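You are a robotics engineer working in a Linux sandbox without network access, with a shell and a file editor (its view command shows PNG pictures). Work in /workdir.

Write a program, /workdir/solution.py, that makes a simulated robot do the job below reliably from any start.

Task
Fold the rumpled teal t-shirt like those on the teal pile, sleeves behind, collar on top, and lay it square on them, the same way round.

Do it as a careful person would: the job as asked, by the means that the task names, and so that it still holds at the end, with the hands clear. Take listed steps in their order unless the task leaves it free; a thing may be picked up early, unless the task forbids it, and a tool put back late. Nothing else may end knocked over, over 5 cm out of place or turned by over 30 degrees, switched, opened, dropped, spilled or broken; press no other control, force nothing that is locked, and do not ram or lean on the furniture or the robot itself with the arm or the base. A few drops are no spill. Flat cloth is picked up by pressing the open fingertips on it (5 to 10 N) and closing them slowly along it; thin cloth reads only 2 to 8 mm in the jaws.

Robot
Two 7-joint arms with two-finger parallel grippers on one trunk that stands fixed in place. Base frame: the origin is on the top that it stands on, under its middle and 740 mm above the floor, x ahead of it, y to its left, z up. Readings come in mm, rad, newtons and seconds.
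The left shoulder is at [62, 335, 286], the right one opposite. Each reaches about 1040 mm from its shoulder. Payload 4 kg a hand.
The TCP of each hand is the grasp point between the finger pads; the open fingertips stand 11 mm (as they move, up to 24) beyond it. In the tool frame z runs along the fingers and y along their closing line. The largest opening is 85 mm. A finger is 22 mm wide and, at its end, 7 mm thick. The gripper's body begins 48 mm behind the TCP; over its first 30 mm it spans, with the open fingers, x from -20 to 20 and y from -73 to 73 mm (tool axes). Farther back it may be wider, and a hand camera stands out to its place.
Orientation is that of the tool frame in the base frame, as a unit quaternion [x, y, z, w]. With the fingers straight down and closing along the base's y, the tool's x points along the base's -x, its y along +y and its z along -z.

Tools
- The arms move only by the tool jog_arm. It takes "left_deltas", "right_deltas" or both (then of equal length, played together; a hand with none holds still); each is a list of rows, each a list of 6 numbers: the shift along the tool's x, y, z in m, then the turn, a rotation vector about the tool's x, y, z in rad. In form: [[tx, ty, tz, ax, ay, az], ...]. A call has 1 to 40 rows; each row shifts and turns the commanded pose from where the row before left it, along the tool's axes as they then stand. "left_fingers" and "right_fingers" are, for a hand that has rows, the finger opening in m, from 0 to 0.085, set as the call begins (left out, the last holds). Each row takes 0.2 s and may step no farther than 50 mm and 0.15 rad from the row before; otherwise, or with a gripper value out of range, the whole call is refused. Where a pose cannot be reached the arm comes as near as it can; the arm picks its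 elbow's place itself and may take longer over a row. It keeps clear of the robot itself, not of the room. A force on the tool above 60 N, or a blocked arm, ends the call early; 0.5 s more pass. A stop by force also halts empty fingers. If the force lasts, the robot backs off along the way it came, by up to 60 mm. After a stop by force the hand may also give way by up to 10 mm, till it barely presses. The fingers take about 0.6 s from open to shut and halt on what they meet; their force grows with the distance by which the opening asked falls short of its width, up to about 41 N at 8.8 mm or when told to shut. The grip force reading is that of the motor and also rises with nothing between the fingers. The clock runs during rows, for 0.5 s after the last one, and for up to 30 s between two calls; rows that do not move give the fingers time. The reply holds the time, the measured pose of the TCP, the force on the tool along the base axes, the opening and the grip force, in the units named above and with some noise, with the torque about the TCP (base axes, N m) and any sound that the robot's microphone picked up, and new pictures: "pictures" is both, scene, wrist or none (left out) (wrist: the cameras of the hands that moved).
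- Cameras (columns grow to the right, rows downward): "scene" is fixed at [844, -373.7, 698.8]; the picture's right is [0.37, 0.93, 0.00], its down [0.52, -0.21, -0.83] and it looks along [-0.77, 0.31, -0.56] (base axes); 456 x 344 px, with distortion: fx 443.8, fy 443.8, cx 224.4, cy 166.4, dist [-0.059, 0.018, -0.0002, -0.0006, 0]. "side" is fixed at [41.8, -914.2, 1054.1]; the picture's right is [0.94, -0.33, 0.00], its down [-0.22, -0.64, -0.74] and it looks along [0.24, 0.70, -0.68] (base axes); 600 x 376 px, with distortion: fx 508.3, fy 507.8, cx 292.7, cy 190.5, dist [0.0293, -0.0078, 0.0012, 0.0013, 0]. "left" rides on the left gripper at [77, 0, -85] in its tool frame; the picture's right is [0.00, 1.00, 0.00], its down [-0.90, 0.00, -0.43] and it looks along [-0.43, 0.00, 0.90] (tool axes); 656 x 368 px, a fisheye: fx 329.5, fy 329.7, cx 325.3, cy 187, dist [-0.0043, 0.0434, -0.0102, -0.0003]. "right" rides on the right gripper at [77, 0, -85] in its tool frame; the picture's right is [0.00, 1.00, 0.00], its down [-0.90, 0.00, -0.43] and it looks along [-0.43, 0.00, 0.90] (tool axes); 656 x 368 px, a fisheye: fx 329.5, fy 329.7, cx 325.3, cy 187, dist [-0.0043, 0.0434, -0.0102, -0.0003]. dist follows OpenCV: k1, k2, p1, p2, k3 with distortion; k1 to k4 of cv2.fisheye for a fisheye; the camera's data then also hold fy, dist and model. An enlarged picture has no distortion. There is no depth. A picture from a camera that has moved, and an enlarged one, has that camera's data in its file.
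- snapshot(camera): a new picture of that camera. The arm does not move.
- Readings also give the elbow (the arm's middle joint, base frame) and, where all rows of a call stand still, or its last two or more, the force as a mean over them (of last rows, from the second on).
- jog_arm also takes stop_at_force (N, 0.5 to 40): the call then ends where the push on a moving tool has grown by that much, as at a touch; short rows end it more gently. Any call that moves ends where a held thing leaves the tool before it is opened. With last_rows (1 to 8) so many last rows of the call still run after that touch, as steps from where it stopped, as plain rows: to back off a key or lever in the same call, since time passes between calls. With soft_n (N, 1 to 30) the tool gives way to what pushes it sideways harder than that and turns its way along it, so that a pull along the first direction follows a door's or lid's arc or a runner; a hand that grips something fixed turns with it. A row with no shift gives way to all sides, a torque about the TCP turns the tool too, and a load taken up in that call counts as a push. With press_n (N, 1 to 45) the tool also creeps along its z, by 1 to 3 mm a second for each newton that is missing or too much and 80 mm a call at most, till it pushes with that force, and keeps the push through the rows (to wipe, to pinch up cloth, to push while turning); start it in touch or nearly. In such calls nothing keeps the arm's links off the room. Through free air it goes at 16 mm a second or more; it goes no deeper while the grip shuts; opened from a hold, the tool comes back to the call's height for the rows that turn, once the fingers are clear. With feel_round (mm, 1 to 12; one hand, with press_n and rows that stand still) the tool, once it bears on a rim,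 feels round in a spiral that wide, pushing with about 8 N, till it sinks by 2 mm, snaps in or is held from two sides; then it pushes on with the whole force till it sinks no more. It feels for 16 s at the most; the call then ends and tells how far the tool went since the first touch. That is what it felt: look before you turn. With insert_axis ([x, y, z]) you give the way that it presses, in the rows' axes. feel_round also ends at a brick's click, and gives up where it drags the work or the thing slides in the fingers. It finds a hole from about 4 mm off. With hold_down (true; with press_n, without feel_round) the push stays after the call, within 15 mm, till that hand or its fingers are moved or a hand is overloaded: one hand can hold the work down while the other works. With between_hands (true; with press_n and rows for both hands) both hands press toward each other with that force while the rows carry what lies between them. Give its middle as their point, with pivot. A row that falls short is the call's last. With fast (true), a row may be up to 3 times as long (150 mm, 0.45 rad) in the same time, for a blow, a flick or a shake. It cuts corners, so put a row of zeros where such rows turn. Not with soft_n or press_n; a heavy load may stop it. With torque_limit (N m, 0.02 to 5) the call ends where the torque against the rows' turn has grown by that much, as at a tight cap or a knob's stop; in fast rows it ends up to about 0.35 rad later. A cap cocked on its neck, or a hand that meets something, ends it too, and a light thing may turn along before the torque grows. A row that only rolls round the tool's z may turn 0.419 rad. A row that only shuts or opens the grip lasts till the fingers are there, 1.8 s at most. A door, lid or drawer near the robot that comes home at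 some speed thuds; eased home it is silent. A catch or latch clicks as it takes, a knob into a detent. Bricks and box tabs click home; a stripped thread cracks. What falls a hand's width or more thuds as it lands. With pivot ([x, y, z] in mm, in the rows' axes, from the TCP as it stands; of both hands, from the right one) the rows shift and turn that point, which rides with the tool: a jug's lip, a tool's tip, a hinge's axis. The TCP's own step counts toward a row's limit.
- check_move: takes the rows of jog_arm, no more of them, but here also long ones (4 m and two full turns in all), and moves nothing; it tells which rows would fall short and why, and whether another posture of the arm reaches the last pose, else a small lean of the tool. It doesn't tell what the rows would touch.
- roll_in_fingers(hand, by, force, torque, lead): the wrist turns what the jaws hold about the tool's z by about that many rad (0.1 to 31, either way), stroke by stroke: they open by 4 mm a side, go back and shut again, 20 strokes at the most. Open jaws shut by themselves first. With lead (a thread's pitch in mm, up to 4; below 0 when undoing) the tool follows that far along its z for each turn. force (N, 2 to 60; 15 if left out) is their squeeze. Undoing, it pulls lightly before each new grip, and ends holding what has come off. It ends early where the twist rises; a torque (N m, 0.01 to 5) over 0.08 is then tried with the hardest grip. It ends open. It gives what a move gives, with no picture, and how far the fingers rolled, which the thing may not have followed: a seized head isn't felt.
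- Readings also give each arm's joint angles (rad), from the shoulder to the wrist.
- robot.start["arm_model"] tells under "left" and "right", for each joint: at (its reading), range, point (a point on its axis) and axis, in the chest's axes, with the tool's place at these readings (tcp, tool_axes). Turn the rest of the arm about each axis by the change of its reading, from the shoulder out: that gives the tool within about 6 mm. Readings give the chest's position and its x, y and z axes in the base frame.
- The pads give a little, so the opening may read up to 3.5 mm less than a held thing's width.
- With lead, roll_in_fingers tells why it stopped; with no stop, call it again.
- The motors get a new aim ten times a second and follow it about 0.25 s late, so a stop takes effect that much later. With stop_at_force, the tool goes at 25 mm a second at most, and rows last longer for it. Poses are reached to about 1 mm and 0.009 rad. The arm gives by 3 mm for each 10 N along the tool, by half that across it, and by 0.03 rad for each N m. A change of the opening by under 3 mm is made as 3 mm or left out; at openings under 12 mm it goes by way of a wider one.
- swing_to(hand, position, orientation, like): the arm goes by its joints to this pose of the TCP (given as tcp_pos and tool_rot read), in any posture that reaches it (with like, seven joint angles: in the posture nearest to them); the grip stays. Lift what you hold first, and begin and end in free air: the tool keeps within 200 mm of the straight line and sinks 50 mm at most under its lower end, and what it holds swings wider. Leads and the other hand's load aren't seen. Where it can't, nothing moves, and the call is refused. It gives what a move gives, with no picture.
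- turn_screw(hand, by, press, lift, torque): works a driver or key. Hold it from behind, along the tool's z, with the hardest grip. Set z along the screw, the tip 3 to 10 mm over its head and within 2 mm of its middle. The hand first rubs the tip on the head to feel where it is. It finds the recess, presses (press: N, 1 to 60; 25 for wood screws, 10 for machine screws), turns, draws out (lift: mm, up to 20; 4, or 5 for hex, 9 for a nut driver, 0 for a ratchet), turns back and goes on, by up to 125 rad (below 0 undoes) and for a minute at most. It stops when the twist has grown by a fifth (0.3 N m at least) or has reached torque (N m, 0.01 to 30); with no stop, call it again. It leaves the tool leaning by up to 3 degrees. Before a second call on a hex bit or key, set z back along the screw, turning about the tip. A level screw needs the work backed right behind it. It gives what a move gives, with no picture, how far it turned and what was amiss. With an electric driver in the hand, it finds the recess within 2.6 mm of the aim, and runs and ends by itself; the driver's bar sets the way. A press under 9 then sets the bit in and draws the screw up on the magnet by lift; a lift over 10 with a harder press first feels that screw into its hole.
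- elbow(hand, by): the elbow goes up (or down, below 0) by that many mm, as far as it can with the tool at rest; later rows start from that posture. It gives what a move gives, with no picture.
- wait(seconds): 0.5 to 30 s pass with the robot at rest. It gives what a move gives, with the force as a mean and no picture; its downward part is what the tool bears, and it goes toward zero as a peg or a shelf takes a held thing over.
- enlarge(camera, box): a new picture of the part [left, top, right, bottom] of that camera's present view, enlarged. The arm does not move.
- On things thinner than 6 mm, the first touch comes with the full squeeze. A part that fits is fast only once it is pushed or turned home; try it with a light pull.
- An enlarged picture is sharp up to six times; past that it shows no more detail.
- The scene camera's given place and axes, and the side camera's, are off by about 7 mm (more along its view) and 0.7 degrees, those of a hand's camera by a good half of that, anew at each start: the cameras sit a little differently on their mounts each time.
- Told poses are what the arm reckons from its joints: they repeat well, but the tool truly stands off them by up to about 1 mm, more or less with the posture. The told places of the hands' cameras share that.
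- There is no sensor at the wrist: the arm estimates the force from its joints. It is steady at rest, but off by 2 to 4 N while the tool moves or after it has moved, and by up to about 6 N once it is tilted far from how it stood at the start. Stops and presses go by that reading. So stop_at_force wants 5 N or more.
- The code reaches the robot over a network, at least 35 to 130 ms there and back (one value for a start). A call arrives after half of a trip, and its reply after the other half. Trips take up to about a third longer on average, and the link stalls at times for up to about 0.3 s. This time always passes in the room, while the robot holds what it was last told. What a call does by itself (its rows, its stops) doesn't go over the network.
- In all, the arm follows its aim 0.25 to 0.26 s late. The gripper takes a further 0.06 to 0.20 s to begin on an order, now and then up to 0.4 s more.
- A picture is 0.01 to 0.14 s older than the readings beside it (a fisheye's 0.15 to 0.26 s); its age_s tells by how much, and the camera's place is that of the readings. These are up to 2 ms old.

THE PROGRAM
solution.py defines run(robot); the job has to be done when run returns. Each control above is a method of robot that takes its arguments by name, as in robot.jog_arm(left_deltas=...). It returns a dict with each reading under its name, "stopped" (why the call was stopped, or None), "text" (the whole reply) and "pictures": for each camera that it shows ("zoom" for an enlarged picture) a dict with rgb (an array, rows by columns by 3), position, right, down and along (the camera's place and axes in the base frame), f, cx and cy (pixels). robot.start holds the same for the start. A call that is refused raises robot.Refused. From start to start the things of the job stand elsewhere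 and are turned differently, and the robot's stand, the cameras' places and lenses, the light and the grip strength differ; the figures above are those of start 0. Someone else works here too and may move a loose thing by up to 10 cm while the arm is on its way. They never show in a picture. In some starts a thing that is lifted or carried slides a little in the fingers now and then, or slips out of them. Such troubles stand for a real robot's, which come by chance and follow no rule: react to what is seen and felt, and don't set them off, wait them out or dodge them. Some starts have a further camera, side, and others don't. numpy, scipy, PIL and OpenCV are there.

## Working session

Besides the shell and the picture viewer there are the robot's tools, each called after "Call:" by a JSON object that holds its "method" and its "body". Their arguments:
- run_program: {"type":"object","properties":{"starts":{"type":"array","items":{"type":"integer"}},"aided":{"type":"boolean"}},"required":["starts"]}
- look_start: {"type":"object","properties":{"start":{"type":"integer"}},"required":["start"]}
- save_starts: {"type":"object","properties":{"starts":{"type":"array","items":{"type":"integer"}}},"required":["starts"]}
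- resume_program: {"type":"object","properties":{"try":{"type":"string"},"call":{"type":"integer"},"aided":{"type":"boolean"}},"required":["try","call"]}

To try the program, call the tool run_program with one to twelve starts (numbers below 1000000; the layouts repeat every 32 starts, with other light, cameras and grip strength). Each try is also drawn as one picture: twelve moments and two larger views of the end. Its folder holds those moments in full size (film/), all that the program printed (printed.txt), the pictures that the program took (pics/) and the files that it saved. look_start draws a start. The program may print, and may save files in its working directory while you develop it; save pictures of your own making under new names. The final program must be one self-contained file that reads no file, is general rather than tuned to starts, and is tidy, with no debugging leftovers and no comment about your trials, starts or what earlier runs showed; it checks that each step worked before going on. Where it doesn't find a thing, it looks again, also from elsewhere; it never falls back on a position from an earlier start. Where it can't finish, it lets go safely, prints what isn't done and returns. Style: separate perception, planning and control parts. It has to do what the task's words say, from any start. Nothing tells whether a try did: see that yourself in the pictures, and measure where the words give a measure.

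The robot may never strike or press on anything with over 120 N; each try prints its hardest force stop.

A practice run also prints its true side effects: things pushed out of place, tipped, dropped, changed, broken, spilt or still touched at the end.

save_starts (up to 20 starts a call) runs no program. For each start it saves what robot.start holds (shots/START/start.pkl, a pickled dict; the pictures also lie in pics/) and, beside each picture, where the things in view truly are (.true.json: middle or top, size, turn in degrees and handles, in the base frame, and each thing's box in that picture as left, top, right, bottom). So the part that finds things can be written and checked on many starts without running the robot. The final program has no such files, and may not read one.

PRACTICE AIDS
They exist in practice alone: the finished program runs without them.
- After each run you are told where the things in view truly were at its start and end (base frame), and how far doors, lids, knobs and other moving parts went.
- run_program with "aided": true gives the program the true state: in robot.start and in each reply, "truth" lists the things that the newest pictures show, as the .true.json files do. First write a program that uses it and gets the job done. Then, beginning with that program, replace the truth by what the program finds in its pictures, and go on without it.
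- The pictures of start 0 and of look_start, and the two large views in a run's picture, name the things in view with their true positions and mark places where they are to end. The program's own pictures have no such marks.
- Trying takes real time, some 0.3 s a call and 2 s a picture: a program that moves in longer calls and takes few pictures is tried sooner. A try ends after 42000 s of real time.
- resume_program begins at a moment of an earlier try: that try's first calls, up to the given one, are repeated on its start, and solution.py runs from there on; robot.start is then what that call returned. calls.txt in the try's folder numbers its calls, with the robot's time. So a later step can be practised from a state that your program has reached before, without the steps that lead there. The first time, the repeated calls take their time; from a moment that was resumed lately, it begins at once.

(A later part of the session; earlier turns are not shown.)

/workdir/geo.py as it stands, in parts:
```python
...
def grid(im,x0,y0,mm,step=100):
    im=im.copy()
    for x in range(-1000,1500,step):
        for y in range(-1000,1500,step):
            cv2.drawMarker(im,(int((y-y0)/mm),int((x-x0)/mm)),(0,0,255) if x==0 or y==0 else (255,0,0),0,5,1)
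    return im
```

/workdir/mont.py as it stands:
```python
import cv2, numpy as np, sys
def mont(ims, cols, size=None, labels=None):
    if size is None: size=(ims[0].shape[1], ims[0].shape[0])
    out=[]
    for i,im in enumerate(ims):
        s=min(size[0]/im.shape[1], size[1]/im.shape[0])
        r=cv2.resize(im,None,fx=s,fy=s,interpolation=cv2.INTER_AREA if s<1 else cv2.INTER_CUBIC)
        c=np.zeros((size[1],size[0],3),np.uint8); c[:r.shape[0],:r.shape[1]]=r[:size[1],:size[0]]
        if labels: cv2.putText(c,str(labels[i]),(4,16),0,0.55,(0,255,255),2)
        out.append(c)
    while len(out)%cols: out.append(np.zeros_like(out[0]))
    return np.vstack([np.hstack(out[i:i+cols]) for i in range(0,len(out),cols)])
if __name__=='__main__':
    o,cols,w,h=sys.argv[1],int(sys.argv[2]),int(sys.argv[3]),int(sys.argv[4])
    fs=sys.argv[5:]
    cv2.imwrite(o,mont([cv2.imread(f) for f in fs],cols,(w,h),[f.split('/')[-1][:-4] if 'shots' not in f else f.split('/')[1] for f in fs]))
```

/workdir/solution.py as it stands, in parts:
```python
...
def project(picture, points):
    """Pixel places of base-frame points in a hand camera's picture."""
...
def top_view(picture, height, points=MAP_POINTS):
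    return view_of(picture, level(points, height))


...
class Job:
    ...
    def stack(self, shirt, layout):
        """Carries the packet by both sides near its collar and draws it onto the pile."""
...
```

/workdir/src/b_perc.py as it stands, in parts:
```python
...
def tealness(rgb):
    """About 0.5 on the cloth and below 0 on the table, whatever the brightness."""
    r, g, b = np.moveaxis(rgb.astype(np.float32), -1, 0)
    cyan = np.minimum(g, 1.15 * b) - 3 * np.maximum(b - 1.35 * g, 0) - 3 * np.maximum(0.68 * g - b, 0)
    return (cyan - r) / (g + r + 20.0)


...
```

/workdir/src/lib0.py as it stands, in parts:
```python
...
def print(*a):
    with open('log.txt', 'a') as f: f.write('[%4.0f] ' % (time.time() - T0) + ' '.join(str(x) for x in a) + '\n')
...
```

View /workdir/v/a.jpg

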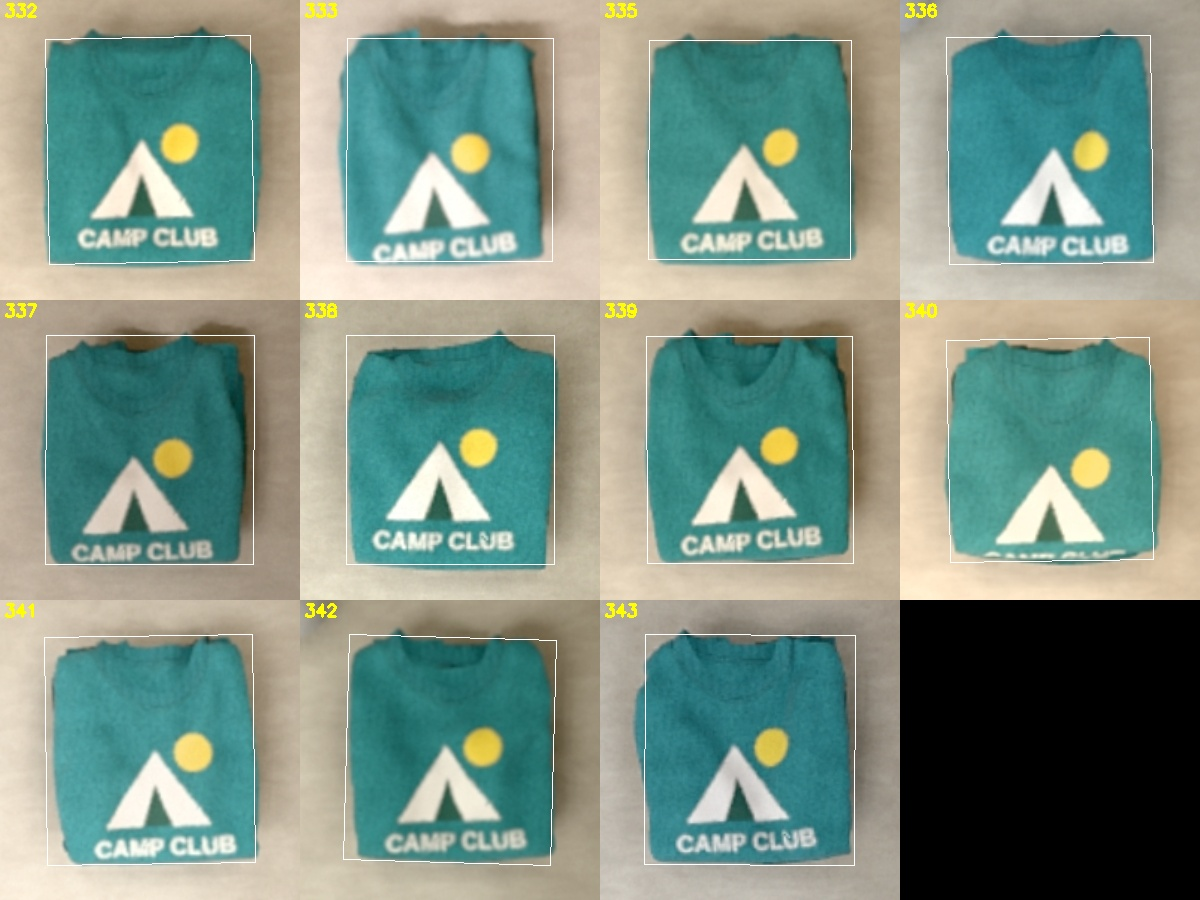

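View /workdir/runs/039_start334/film.png

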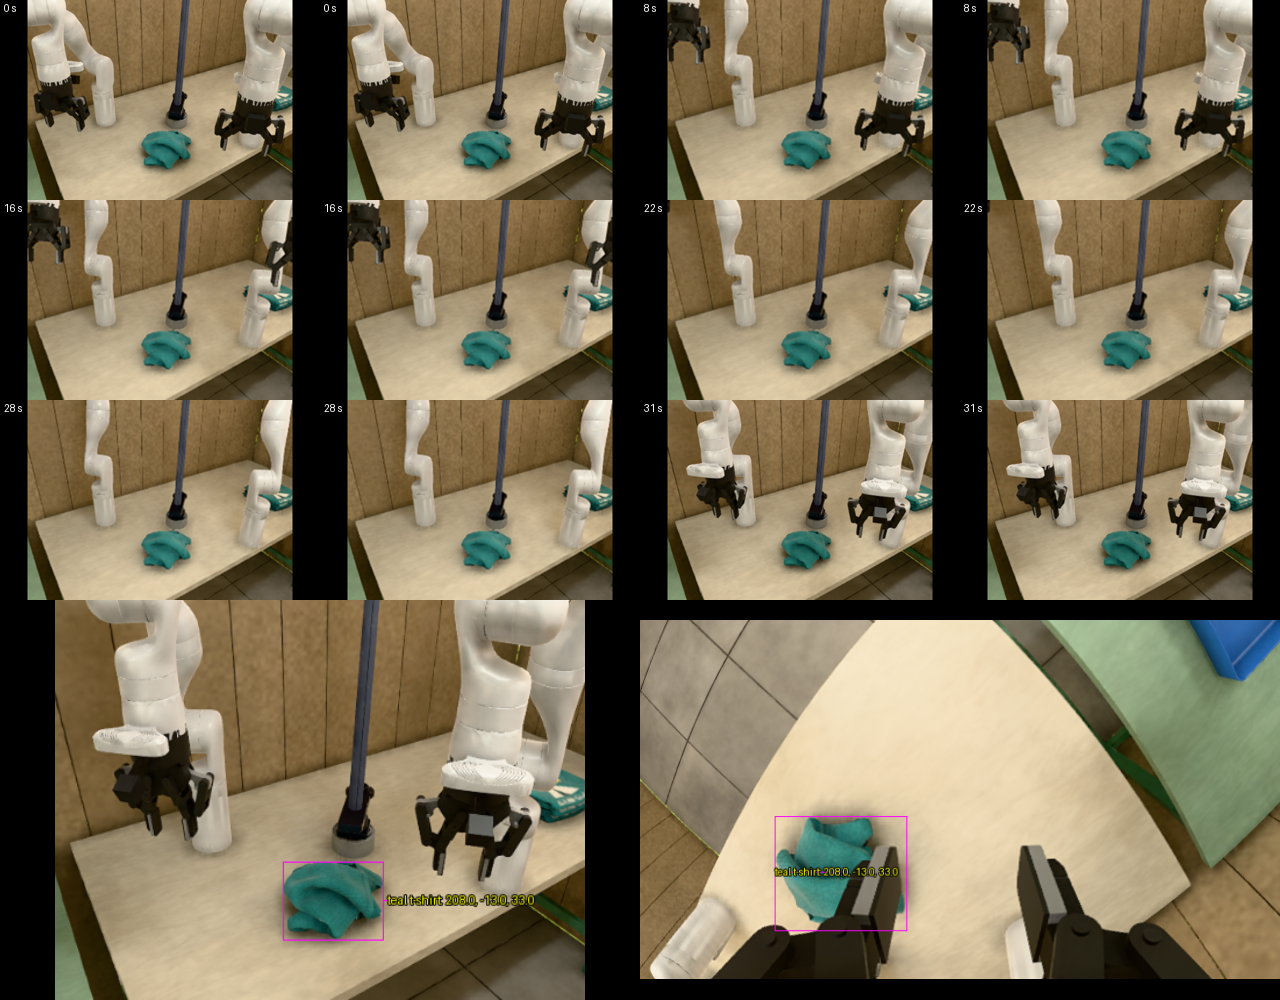

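Call:
{"method": "run_program", "body": {"starts": [344,345,346,347,348,349,350,351]}}

```text
start 344: the program ran to its end; ended at 302 s after 145 calls; force stops 0; side effects: none; picture: runs/040_start344/film.png
truly, at the start (base frame, mm): teal t-shirt middle [282.0, 63.0, 33.0], its own corners (two of the hem, then the upper outer ends) [[303.0, 110.0, 35.0], [315.0, 88.0, 1.0], [279.0, 22.0, 1.0], [244.0, 177.0, 11.0]], the middle of its top edge [219.0, 62.0, 2.0], 17% lying open
truly, at the end (base frame, mm): teal t-shirt middle [253.0, 709.0, 75.0], its own corners (two of the hem, then the upper outer ends) [[130.0, 684.0, 70.0], [139.0, 713.0, 72.0], [249.0, 774.0, 70.0], [298.0, 697.0, 72.0]], the middle of its top edge [136.0, 702.0, 75.0], 26% lying open; folded teal t-shirt middle [230.0, 707.0, 52.0], turned 91.0 degrees

start 345: the program ran to its end; ended at 290 s after 145 calls; force stops 0; side effects: none; picture: runs/040_start345/film.png
truly, at the start (base frame, mm): teal t-shirt middle [223.0, 3.0, 33.0], its own corners (two of the hem, then the upper outer ends) [[244.0, 50.0, 35.0], [256.0, 28.0, 1.0], [220.0, -37.0, 1.0], [187.0, 118.0, 11.0]], the middle of its top edge [159.0, 4.0, 2.0], 18% lying open
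truly, at the end (base frame, mm): teal t-shirt middle [255.0, 669.0, 76.0], its own corners (two of the hem, then the upper outer ends) [[131.0, 646.0, 67.0], [141.0, 701.0, 73.0], [264.0, 721.0, 71.0], [272.0, 628.0, 71.0]], the middle of its top edge [138.0, 676.0, 68.0], 25% lying open; folded teal t-shirt middle [236.0, 666.0, 52.0], turned 89.0 degrees

start 346: the program ran to its end; ended at 290 s after 145 calls; force stops 0; side effects: none; picture: runs/040_start346/film.png
truly, at the start (base frame, mm): teal t-shirt middle [250.0, -37.0, 33.0], its own corners (two of the hem, then the upper outer ends) [[275.0, 8.0, 35.0], [285.0, -15.0, 1.0], [243.0, -77.0, 1.0], [224.0, 80.0, 11.0]], the middle of its top edge [187.0, -31.0, 2.0], 17% lying open
truly, at the end (base frame, mm): teal t-shirt middle [252.0, 617.0, 75.0], its own corners (two of the hem, then the upper outer ends) [[131.0, 590.0, 67.0], [145.0, 632.0, 74.0], [259.0, 661.0, 71.0], [266.0, 584.0, 71.0]], the middle of its top edge [134.0, 623.0, 72.0], 27% lying open; folded teal t-shirt middle [245.0, 617.0, 52.0], turned 90.0 degrees

start 347: the program ran to its end; ended at 343 s after 173 calls; force stops 0; side effects: none; picture: runs/040_start347/film.png
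truly, at the start (base frame, mm): teal t-shirt middle [139.0, -77.0, 33.0], its own corners (two of the hem, then the upper outer ends) [[119.0, -124.0, 35.0], [107.0, -102.0, 1.0], [141.0, -36.0, 1.0], [178.0, -190.0, 11.0]], the middle of its top edge [202.0, -75.0, 2.0], 18% lying open
truly, at the end (base frame, mm): teal t-shirt middle [146.0, -723.0, 75.0], its own corners (two of the hem, then the upper outer ends) [[262.0, -722.0, 78.0], [255.0, -720.0, 75.0], [136.0, -780.0, 74.0], [98.0, -688.0, 72.0]], the middle of its top edge [268.0, -714.0, 80.0], 26% lying open

start 348: the program ran to its end; ended at 821 s after 392 calls; force stops 0; side effects: none; picture: runs/040_start348/film.png
truly, at the start (base frame, mm): teal t-shirt middle [249.0, -18.0, 33.0], its own corners (two of the hem, then the upper outer ends) [[265.0, 31.0, 35.0], [279.0, 10.0, 1.0], [250.0, -58.0, 1.0], [202.0, 92.0, 11.0]], the middle of its top edge [186.0, -24.0, 2.0], 18% lying open
truly, at the end (base frame, mm): teal t-shirt middle [252.0, 718.0, 75.0], its own corners (two of the hem, then the upper outer ends) [[135.0, 678.0, 72.0], [134.0, 738.0, 75.0], [297.0, 797.0, 71.0], [283.0, 712.0, 67.0]], the middle of its top edge [145.0, 710.0, 71.0], 26% lying open; folded teal t-shirt middle [245.0, 717.0, 52.0], turned 90.0 degrees

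start 349: the program ran to its end; ended at 316 s after 158 calls; force stops 0; side effects: none; picture: runs/040_start349/film.png
truly, at the start (base frame, mm): teal t-shirt middle [272.0, -10.0, 33.0], its own corners (two of the hem, then the upper outer ends) [[310.0, 25.0, 35.0], [312.0, 0.0, 1.0], [254.0, -46.0, 1.0], [282.0, 110.0, 11.0]], the middle of its top edge [213.0, 14.0, 2.0], 17% lying open
truly, at the end (base frame, mm): teal t-shirt middle [256.0, 721.0, 75.0], its own corners (two of the hem, then the upper outer ends) [[128.0, 697.0, 73.0], [135.0, 736.0, 71.0], [279.0, 793.0, 77.0], [283.0, 662.0, 71.0]], the middle of its top edge [143.0, 718.0, 68.0], 25% lying open; folded teal t-shirt middle [245.0, 717.0, 52.0], turned 90.0 degrees

start 350: the program ran to its end; ended at 304 s after 144 calls; force stops 0; side effects: none; picture: runs/040_start350/film.png
truly, at the start (base frame, mm): teal t-shirt middle [246.0, 72.0, 33.0], its own corners (two of the hem, then the upper outer ends) [[274.0, 115.0, 35.0], [283.0, 91.0, 1.0], [237.0, 32.0, 1.0], [227.0, 190.0, 11.0]], the middle of its top edge [184.0, 81.0, 2.0], 17% lying open
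truly, at the end (base frame, mm): teal t-shirt middle [252.0, 720.0, 74.0], its own corners (two of the hem, then the upper outer ends) [[122.0, 702.0, 66.0], [131.0, 744.0, 71.0], [295.0, 751.0, 73.0], [284.0, 685.0, 73.0]], the middle of its top edge [132.0, 703.0, 73.0], 27% lying open; folded teal t-shirt middle [243.0, 717.0, 52.0], turned 90.0 degrees

start 351: the program ran to its end; ended at 1365 s after 677 calls; force stops 0; side effects: none; picture: runs/040_start351/film.png
truly, at the start (base frame, mm): teal t-shirt middle [319.0, -122.0, 33.0], its own corners (two of the hem, then the upper outer ends) [[361.0, -92.0, 35.0], [360.0, -117.0, 1.0], [297.0, -156.0, 1.0], [344.0, -5.0, 11.0]], the middle of its top edge [264.0, -91.0, 2.0], 18% lying open
truly, at the end (base frame, mm): teal t-shirt middle [249.0, 613.0, 74.0], its own corners (two of the hem, then the upper outer ends) [[132.0, 578.0, 66.0], [135.0, 632.0, 76.0], [283.0, 640.0, 77.0], [267.0, 605.0, 67.0]], the middle of its top edge [127.0, 611.0, 68.0], 27% lying open; folded teal t-shirt middle [244.0, 617.0, 52.0], turned 90.0 degrees
```

```bash
cd /workdir; cp solution.py old/solution_040.py; ./fin2.py 040 4 1; cat runs/040_*/printed.txt
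```

```text
040_start344 h 88.0 pile 206x226 top 200x230 turn 2.2 beyond [-12   0   8   5] print off [-9.  2.] creases 68.0
040_start345 h 87.0 pile 208x230 top 212x229 turn -1.6 beyond [ 5 -3 -3  1] print off [ 7. -7.] creases 0.0
040_start346 h 89.0 pile 210x230 top 218x235 turn -3.5 beyond [1 0 6 6] print off [ 5. -8.] creases 120.0
040_start347 h 83.0 pile 203x228 top 212x228 turn -0.1 beyond [ 7 -3  0  1] print off [-3. 10.] creases 0.0
040_start348 h 84.0 pile 206x225 top 211x227 turn 1.2 beyond [-1  1  5  0] print off [  9. -12.] creases 404.0
040_start349 h 87.0 pile 208x226 top 208x228 turn 0.6 beyond [ 1  1 -3  0] print off [9. 2.] creases 40.0
040_start350 h 85.0 pile 208x226 top 214x238 turn 0.0 beyond [ 1 -1  3 11] print off [ 1. -8.] creases 212.0
040_start351 h 86.0 pile 208x228 top 227x235 turn 1.6 beyond [ 5 -3 13  8] print off [  2. -18.] creases 104.0
```

View /workdir/v/a.jpg

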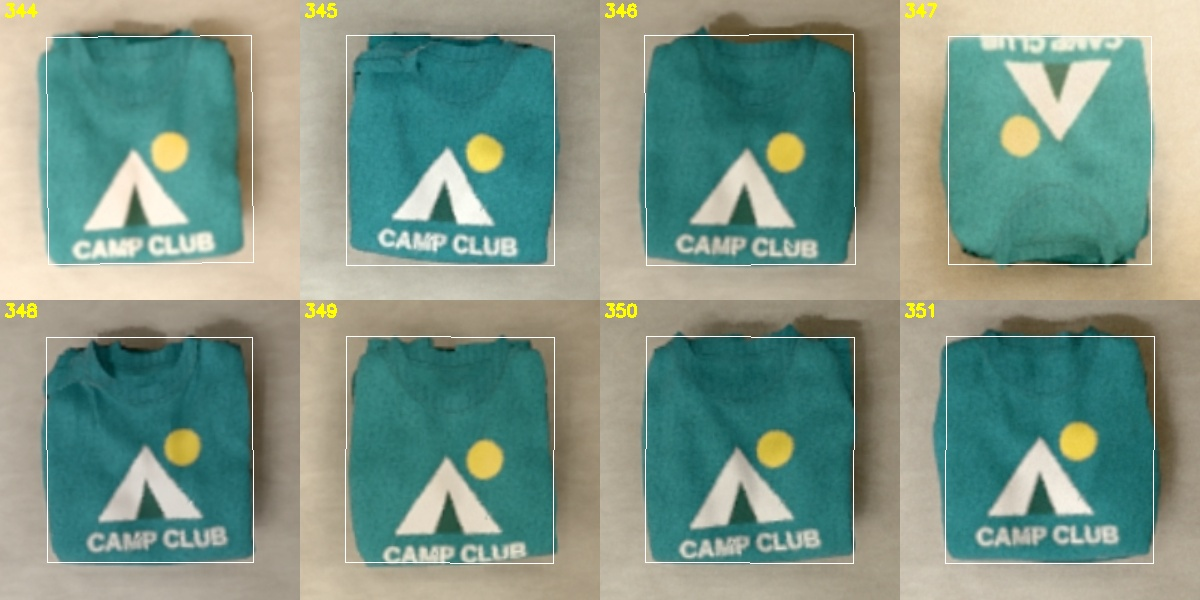

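```bash
cd /workdir; cmp solution.py runs/040_start351/solution.py && echo same; sed -n '40,60p' runs/040_start351/calls.txt | cut -c1-260; cat > lk4.py <<'EOF'
#!/usr/bin/env python3
"""lk4.py DIRS cols mm: every table look of clean runs"""
import sys,cv2,glob,json,numpy as np,solution as S
from mont import mont
def load(f):
    p={k:(np.array(v) if isinstance(v,list) and k!='dist' else v) for k,v in json.load(open(f)).items()}
    p['rgb']=cv2.imread(f[:-4]+'png'); return p
mm=float(sys.argv[3]); ims=[];lab=[]
pts=np.stack(np.meshgrid(np.arange(-20,540,mm),np.arange(-380,380,mm),indexing='ij'),-1)
for s in sys.argv[1].split(','):
    d=sorted(glob.glob(f'runs/*_start{s}'))[-1]
    num=lambda f:int(f.split('/')[-1].split('_')[0]); last=-9
    for f in sorted(glob.glob(d+'/pics/*_left.json'),key=num):
        n=num(f)
        if n<36: continue
        p=load(f)
        if abs(p['position'][1])<200: ims.append(S.top_view(p,4,pts)[0]); lab.append(f'{s}:{n}')
        elif n-last==2: ims.append(S.top_view(p,80,pts*.5+(120,p['position'][1]+60))[0]); lab.append(f'{s}:{n}P')
        last=n
cv2.imwrite('v/a.jpg',mont(ims,int(sys.argv[2]),None,lab)); print(len(ims))
EOF
chmod +x lk4.py; ./lk4.py 351,348 9 4.5
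```

```text
same
40 74.6 s jog_arm
41 76.0 s jog_arm
42 79.2 s jog_arm
43 79.2 s snapshot
44 79.3 s snapshot
45 81.0 s jog_arm
46 83.5 s swing_to
47 85.6 s jog_arm
48 86.8 s jog_arm
49 88.8 s jog_arm
50 90.0 s jog_arm
51 92.5 s jog_arm
52 95.1 s jog_arm
53 99.5 s jog_arm
54 100.7 s jog_arm
55 102.1 s jog_arm
56 104.2 s jog_arm
57 104.3 s snapshot
58 104.4 s snapshot
59 106.9 s jog_arm
60 109.6 s jog_arm
85
```

View /workdir/v/a.jpg

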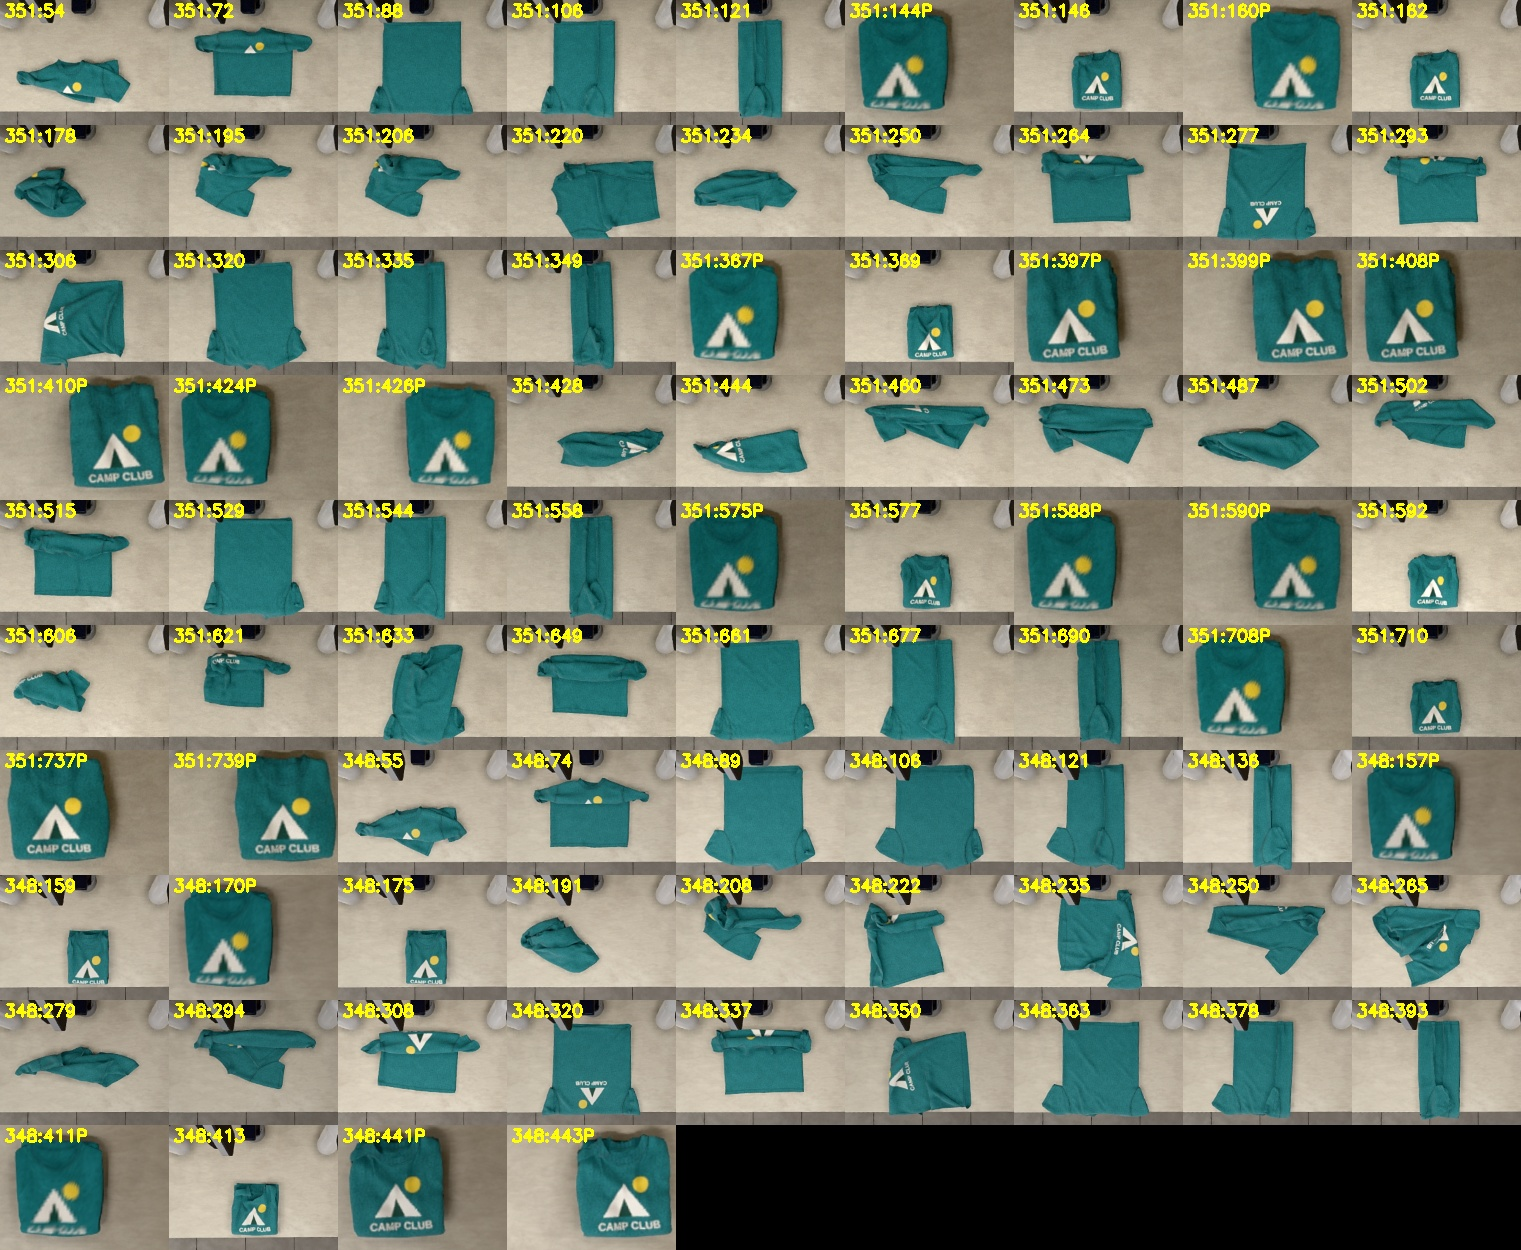

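```bash
cd /workdir && ./lk4.py 324,328,333,330,337,349 12 6
```

```text
106
```

View /workdir/v/a.jpg

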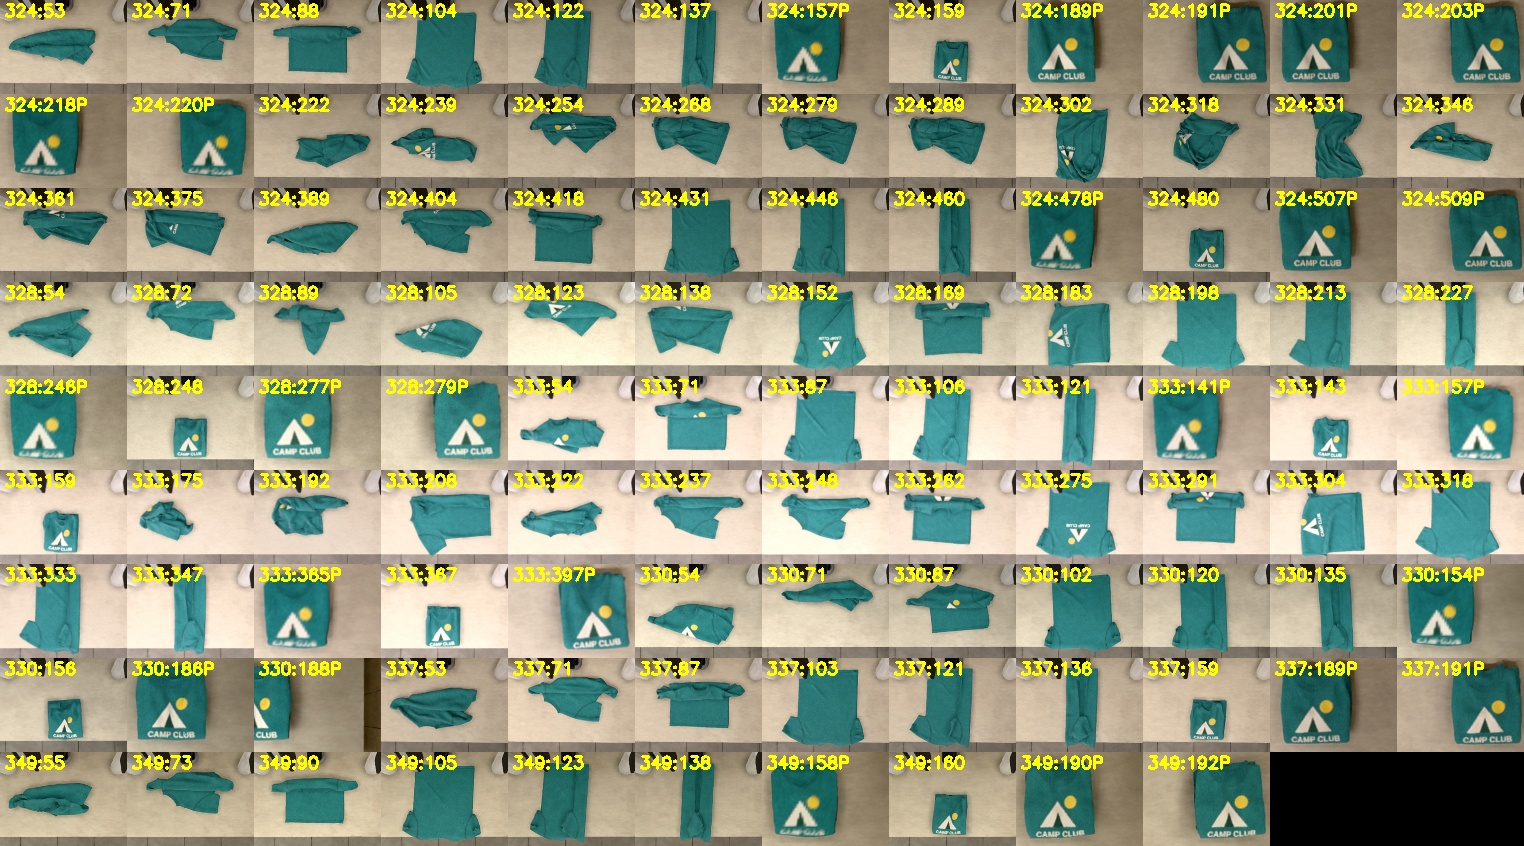

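```bash
cd /workdir; ls -d runs/*start14 runs/*start46 runs/*start78 runs/*start110 runs/*start142 runs/*start174 shots/14 2>/dev/null; ls shots/14/pics runs/039_start334/pics; cat shots/14/pics/*scene*.true.json | head -c 1500; echo; cat geo.py | head -40; cat kin.py | head -50
```

```text
runs/024_start14
runs/025_start14
runs/032_start46
runs/034_start110
runs/034_start14
runs/034_start78
shots/14
runs/039_start334/pics:
000_left.json
000_left.png
000_right.json
000_right.png
000_scene.json
000_scene.png
000_side.json
000_side.png
006_left.json
006_left.png
007_right.json
007_right.png
009_left.json
009_left.png
010_right.json
010_right.png

shots/14/pics:
000_left.json
000_left.png
000_left.true.json
000_right.json
000_right.png
000_right.true.json
000_scene.json
000_scene.png
000_scene.true.json
000_side.json
000_side.png
000_side.true.json
{"time_s": 0.0, "things": [{"name": "teal t-shirt", "centre": [208.0, -13.0, 33.0], "corners": [[258.0, 77.0, 36.0], [116.0, 80.0, 12.0], [123.0, -103.0, 2.0], [307.0, -73.0, 9.0]], "top_z": 92.0, "own_corners": [[214.0, 38.0, 35.0], [232.0, 21.0, 1.0], [217.0, -52.0, 1.0], [139.0, 86.0, 11.0]], "lies_open": 0.18, "neck": [147.0, -32.0, 2.0], "box": [139, 186, 234, 266]}]}
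import numpy as np, cv2, pickle
def project(p, X):
    d=np.asarray(X,float)-p['position']; z=d@p['along']; x=d@p['right']; y=d@p['down']
    m=p.get('model')
    if m=='fisheye':
        r=np.hypot(x,y)+1e-9; t=np.arctan2(r,z); k=p['dist']; td=t*(1+k[0]*t**2+k[1]*t**4+k[2]*t**6+k[3]*t**8); x=x/r*td; y=y/r*td
    else:
        z=np.maximum(z,1e-3); x=x/z; y=y/z
        if m=='radial':
            k=p['dist']; r2=x*x+y*y; s=1+k[0]*r2+k[1]*r2**2; x,y=x*s,y*s
    return np.stack([p['cx']+p['f']*x,p['cy']+p.get('fy',p['f'])*y],-1)
def top(p,x0=-100,x1=600,y0=-700,y1=1000,mm=2,z=0):
    X,Y=np.meshgrid(np.arange(x0,x1,mm),np.arange(y0,y1,mm),indexing='ij')
    uv=project(p,np.stack([X,Y,X*0+z],-1)).astype(np.float32)
    return cv2.remap(p['rgb'][...,::-1],uv[...,0],uv[...,1],cv2.INTER_CUBIC)
def load(f): return pickle.load(open(f,'rb'))
def grid(im,x0,y0,mm,step=100):
    im=im.copy()
    for x in range(-1000,1500,step):
        for y in range(-1000,1500,step):
            cv2.drawMarker(im,(int((y-y0)/mm),int((x-x0)/mm)),(0,0,255) if x==0 or y==0 else (255,0,0),0,5,1)
    return im
import numpy as np, pickle
from scipy.spatial.transform import Rotation as Rot
from scipy.optimize import least_squares
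import sys; sys.path.insert(0,'/workdir/src')
from lib0 import ori
d=pickle.load(open('/workdir/shots/0/start.pkl','rb'))
class Kin:
    def __init__(s,h):
        m=d['arm_model'][h]; c=np.array(d['chest position'])
        s.at=np.array(m['at']); s.rng=np.array(m['range']); s.pt=np.array(m['point'])+c; s.ax=np.array(m['axis']); s.ax/=np.linalg.norm(s.ax,axis=1)[:,None]
        s.tcp=np.array(m['tcp'])+c; s.R=np.array(m['tool_axes']).T
    def fk(s,q,full=False):
        R=np.eye(3); t=np.zeros(3); P=[];Ax=[]
        Rs=Rot.from_rotvec(s.ax*(np.array(q)-s.at)[:,None]).as_matrix()
        for i in range(7):
            P.append(R@s.pt[i]+t); Ax.append(R@s.ax[i])
            t=t+R@(s.pt[i]-Rs[i]@s.pt[i]); R=R@Rs[i]
        if full: return R@s.tcp+t,R@s.R,np.array(P),np.array(Ax)
        return R@s.tcp+t,R@s.R
    def ik(s,p,Rm,q0,it=60):
        q=np.array(q0,float)
        for _ in range(it):
            a,B,P,Ax=s.fk(q,True)
            e=np.r_[(p-a)/300,Rot.from_matrix(Rm@B.T).as_rotvec()]
            if np.linalg.norm(e)<1e-3: break
            J=np.vstack([np.cross(Ax,a-P).T/300,Ax.T])
            for k in range(3):
                dq=J.T@np.linalg.solve(J@J.T+1e-3*np.eye(6),e)
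                bad=((q+1e-6>=s.rng[:,1])&(dq>0))|((q-1e-6<=s.rng[:,0])&(dq<0))
                if not bad.any(): break
                J[:,bad]=0
            q=np.clip(q+dq*min(1,0.4/np.abs(dq).max()),s.rng[:,0],s.rng[:,1])
        return q,np.linalg.norm(e)
if __name__=='__main__':
    np.set_printoptions(precision=2,suppress=True)
    for h in('left','right'):
        K=Kin(h)
        p,R,P,Ax=K.fk(np.zeros(7),True); print(p,R,P,Ax,sep='\n')
        print(K.fk([0,0.5,0,1.3,0,1.34,0]))
```

```bash
cd /workdir && cat > /tmp/m14.py <<'EOF'
import sys; sys.path.insert(0,'/workdir')
import cv2,glob,json,numpy as np,geo
from mont import mont
def load(f):
    p={k:(np.array(v) if isinstance(v,list) and k!='dist' else v) for k,v in json.load(open(f)).items()}
    p['rgb']=cv2.imread(f[:-4]+'png')[...,::-1].copy(); return p
ims=[];lab=[]
for f in ['runs/039_start334/pics/000_side.json','runs/039_start334/pics/006_left.json','runs/039_start334/pics/007_right.json']:
    p=load(f); ims.append(geo.grid(geo.top(p,-800,1000,-900,1000,4),-800,-900,4)); lab.append(f[-14:])
cv2.imwrite('v/a.jpg',np.vstack([mont(ims,3,None,lab),mont([cv2.imread('runs/039_start334/pics/000_side.png'),cv2.imread('runs/039_start334/pics/000_scene.png'),cv2.imread('runs/039_start334/pics/007_right.png')],3,(475,360))]))
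EOF
python3 /tmp/m14.py
```

```text
(no output)
```

View /workdir/v/a.jpg

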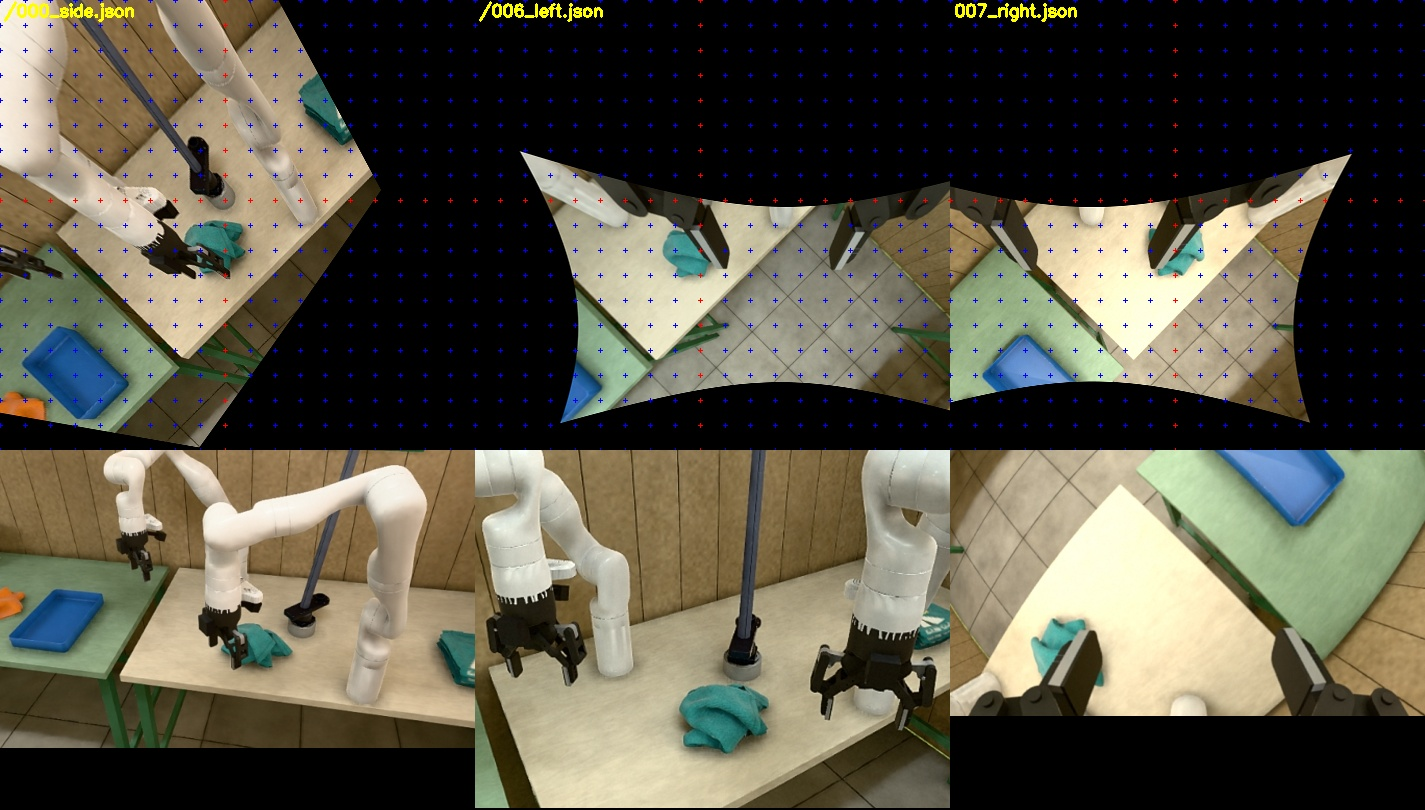

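```bash
cd /workdir && cat > /tmp/side.py <<'EOF'
import sys; sys.path.insert(0,'/workdir')
import cv2,glob,json,numpy as np,geo
from mont import mont
ims=[];lab=[]
for s,c in {326:(245,617),340:(195,667),342:(243,517),343:(245,717),344:(240,710),345:(240,667),346:(245,617),348:(245,717),349:(245,717),350:(245,717),351:(245,617),329:(245,717)}.items():
    d=sorted(glob.glob(f'runs/*_start{s}'))[-1]
    p={k:(np.array(v) if isinstance(v,list) and k!='dist' else v) for k,v in json.load(open(d+'/pics/000_scene.json')).items()}
    im=cv2.imread(sorted(glob.glob(d+'/film/*.png'))[-1]); k=im.shape[1]/cv2.imread(d+'/pics/000_scene.png').shape[1]
    u,v=geo.project(p,[*c,50])*k
    ims.append(cv2.getRectSubPix(cv2.copyMakeBorder(im,200,200,200,200,0),(int(130*k),int(90*k)),(float(u+200),float(v+200)))); lab.append(s)
cv2.imwrite('v/a.jpg',mont(ims,4,(340,236),lab))
EOF
python3 /tmp/side.py; cmp solution.py runs/040_start351/solution.py && cmp solution.py runs/038_start320/solution.py && echo "solution.py is the tested file"; grep -nE "open\(|pickle|truth|print\(|imwrite" solution.py; tail -12 solution.py
```

```text
solution.py is the tested file
244:    def shows_print(self):
249:        if not self.shows_print():
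256:        way = heading(self.emblem() - self.centre) if self.shows_print() else 0.0
704:    check_print(shirt, box, pile, slack)
707:def check_print(shirt, box, pile, slack):
724:    check_print(top.patch, pile, pile, slack)
1064:                face_up = shirt.shows_print()
1295:        print(f"Not done: the teal t-shirt does not lie neatly folded on its pile ({setback}).")
            except Setback as setback:
                if last:
                    raise


def run(robot):
    job = Job(robot)
    try:
        job.work()
    except Setback as setback:
        job.recover()
        print(f"Not done: the teal t-shirt does not lie neatly folded on its pile ({setback}).")
```

View /workdir/v/a.jpg

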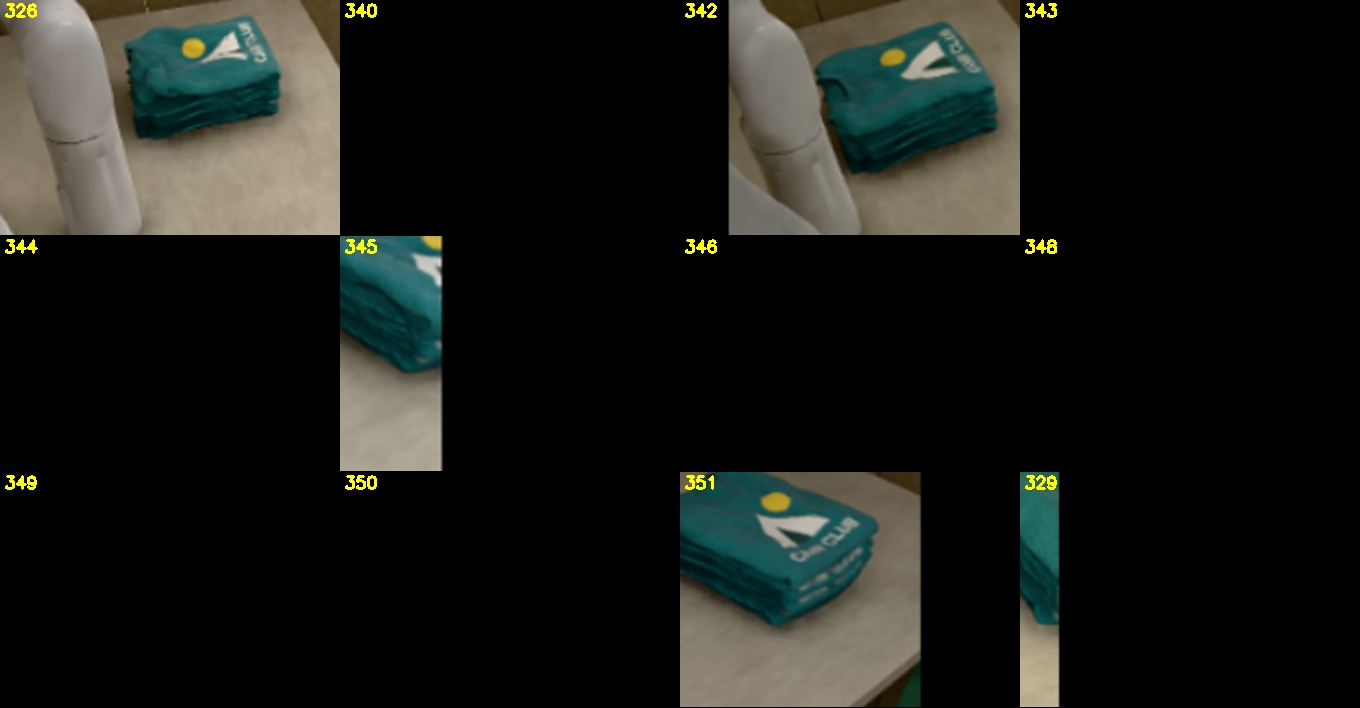

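```bash
cd /workdir && cat > rk.py <<'EOF'
#!/usr/bin/env python3
"""rk.py STARTS: collar end of the laid shirt, strip, packet and final of the last attempt"""
import sys,cv2,glob,json,numpy as np,solution as S
from mont import mont
def load(f):
    p={k:(np.array(v) if isinstance(v,list) and k!='dist' else v) for k,v in json.load(open(f)).items()}
    p['rgb']=cv2.imread(f[:-4]+'png'); return p
def G(x0,x1,y0,y1,mm=.8): return np.stack(np.meshgrid(np.arange(x0,x1,mm),np.arange(y0,y1,mm),indexing='ij'),-1)
def E(im):
    m=np.median(im[...,1][S.tealness(im[...,::-1])>.2]); return np.uint8(np.clip((im/m)**1.5*150,0,255))
ims=[];lab=[]
for s in sys.argv[1].split(','):
    d=sorted(glob.glob(f'runs/*_start{s}'))[-1]; num=lambda f:int(f.split('/')[-1].split('_')[0])
    P=[load(f) for f in sorted(glob.glob(d+'/pics/*_left.json'),key=num)[-9:]]
    L=[p for p in P if abs(p['position'][1])<200]; y=P[-2]['position'][1]
    for p,h,g in ((L[-4],4,G(250,530,-260,260)),(L[-2],8,G(310,530,-140,140)),(L[-1],16,G(210,430,-140,140)),(P[-2],85,G(110,330,y-140,y+140))):
        ims.append(E(S.top_view(p,h,g)[0])); lab.append(s)
cv2.imwrite('v/a.jpg',mont(ims,4,(350,275),lab))
EOF
chmod +x rk.py; ./rk.py 326,345,348,346
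```

```text
(no output)
```

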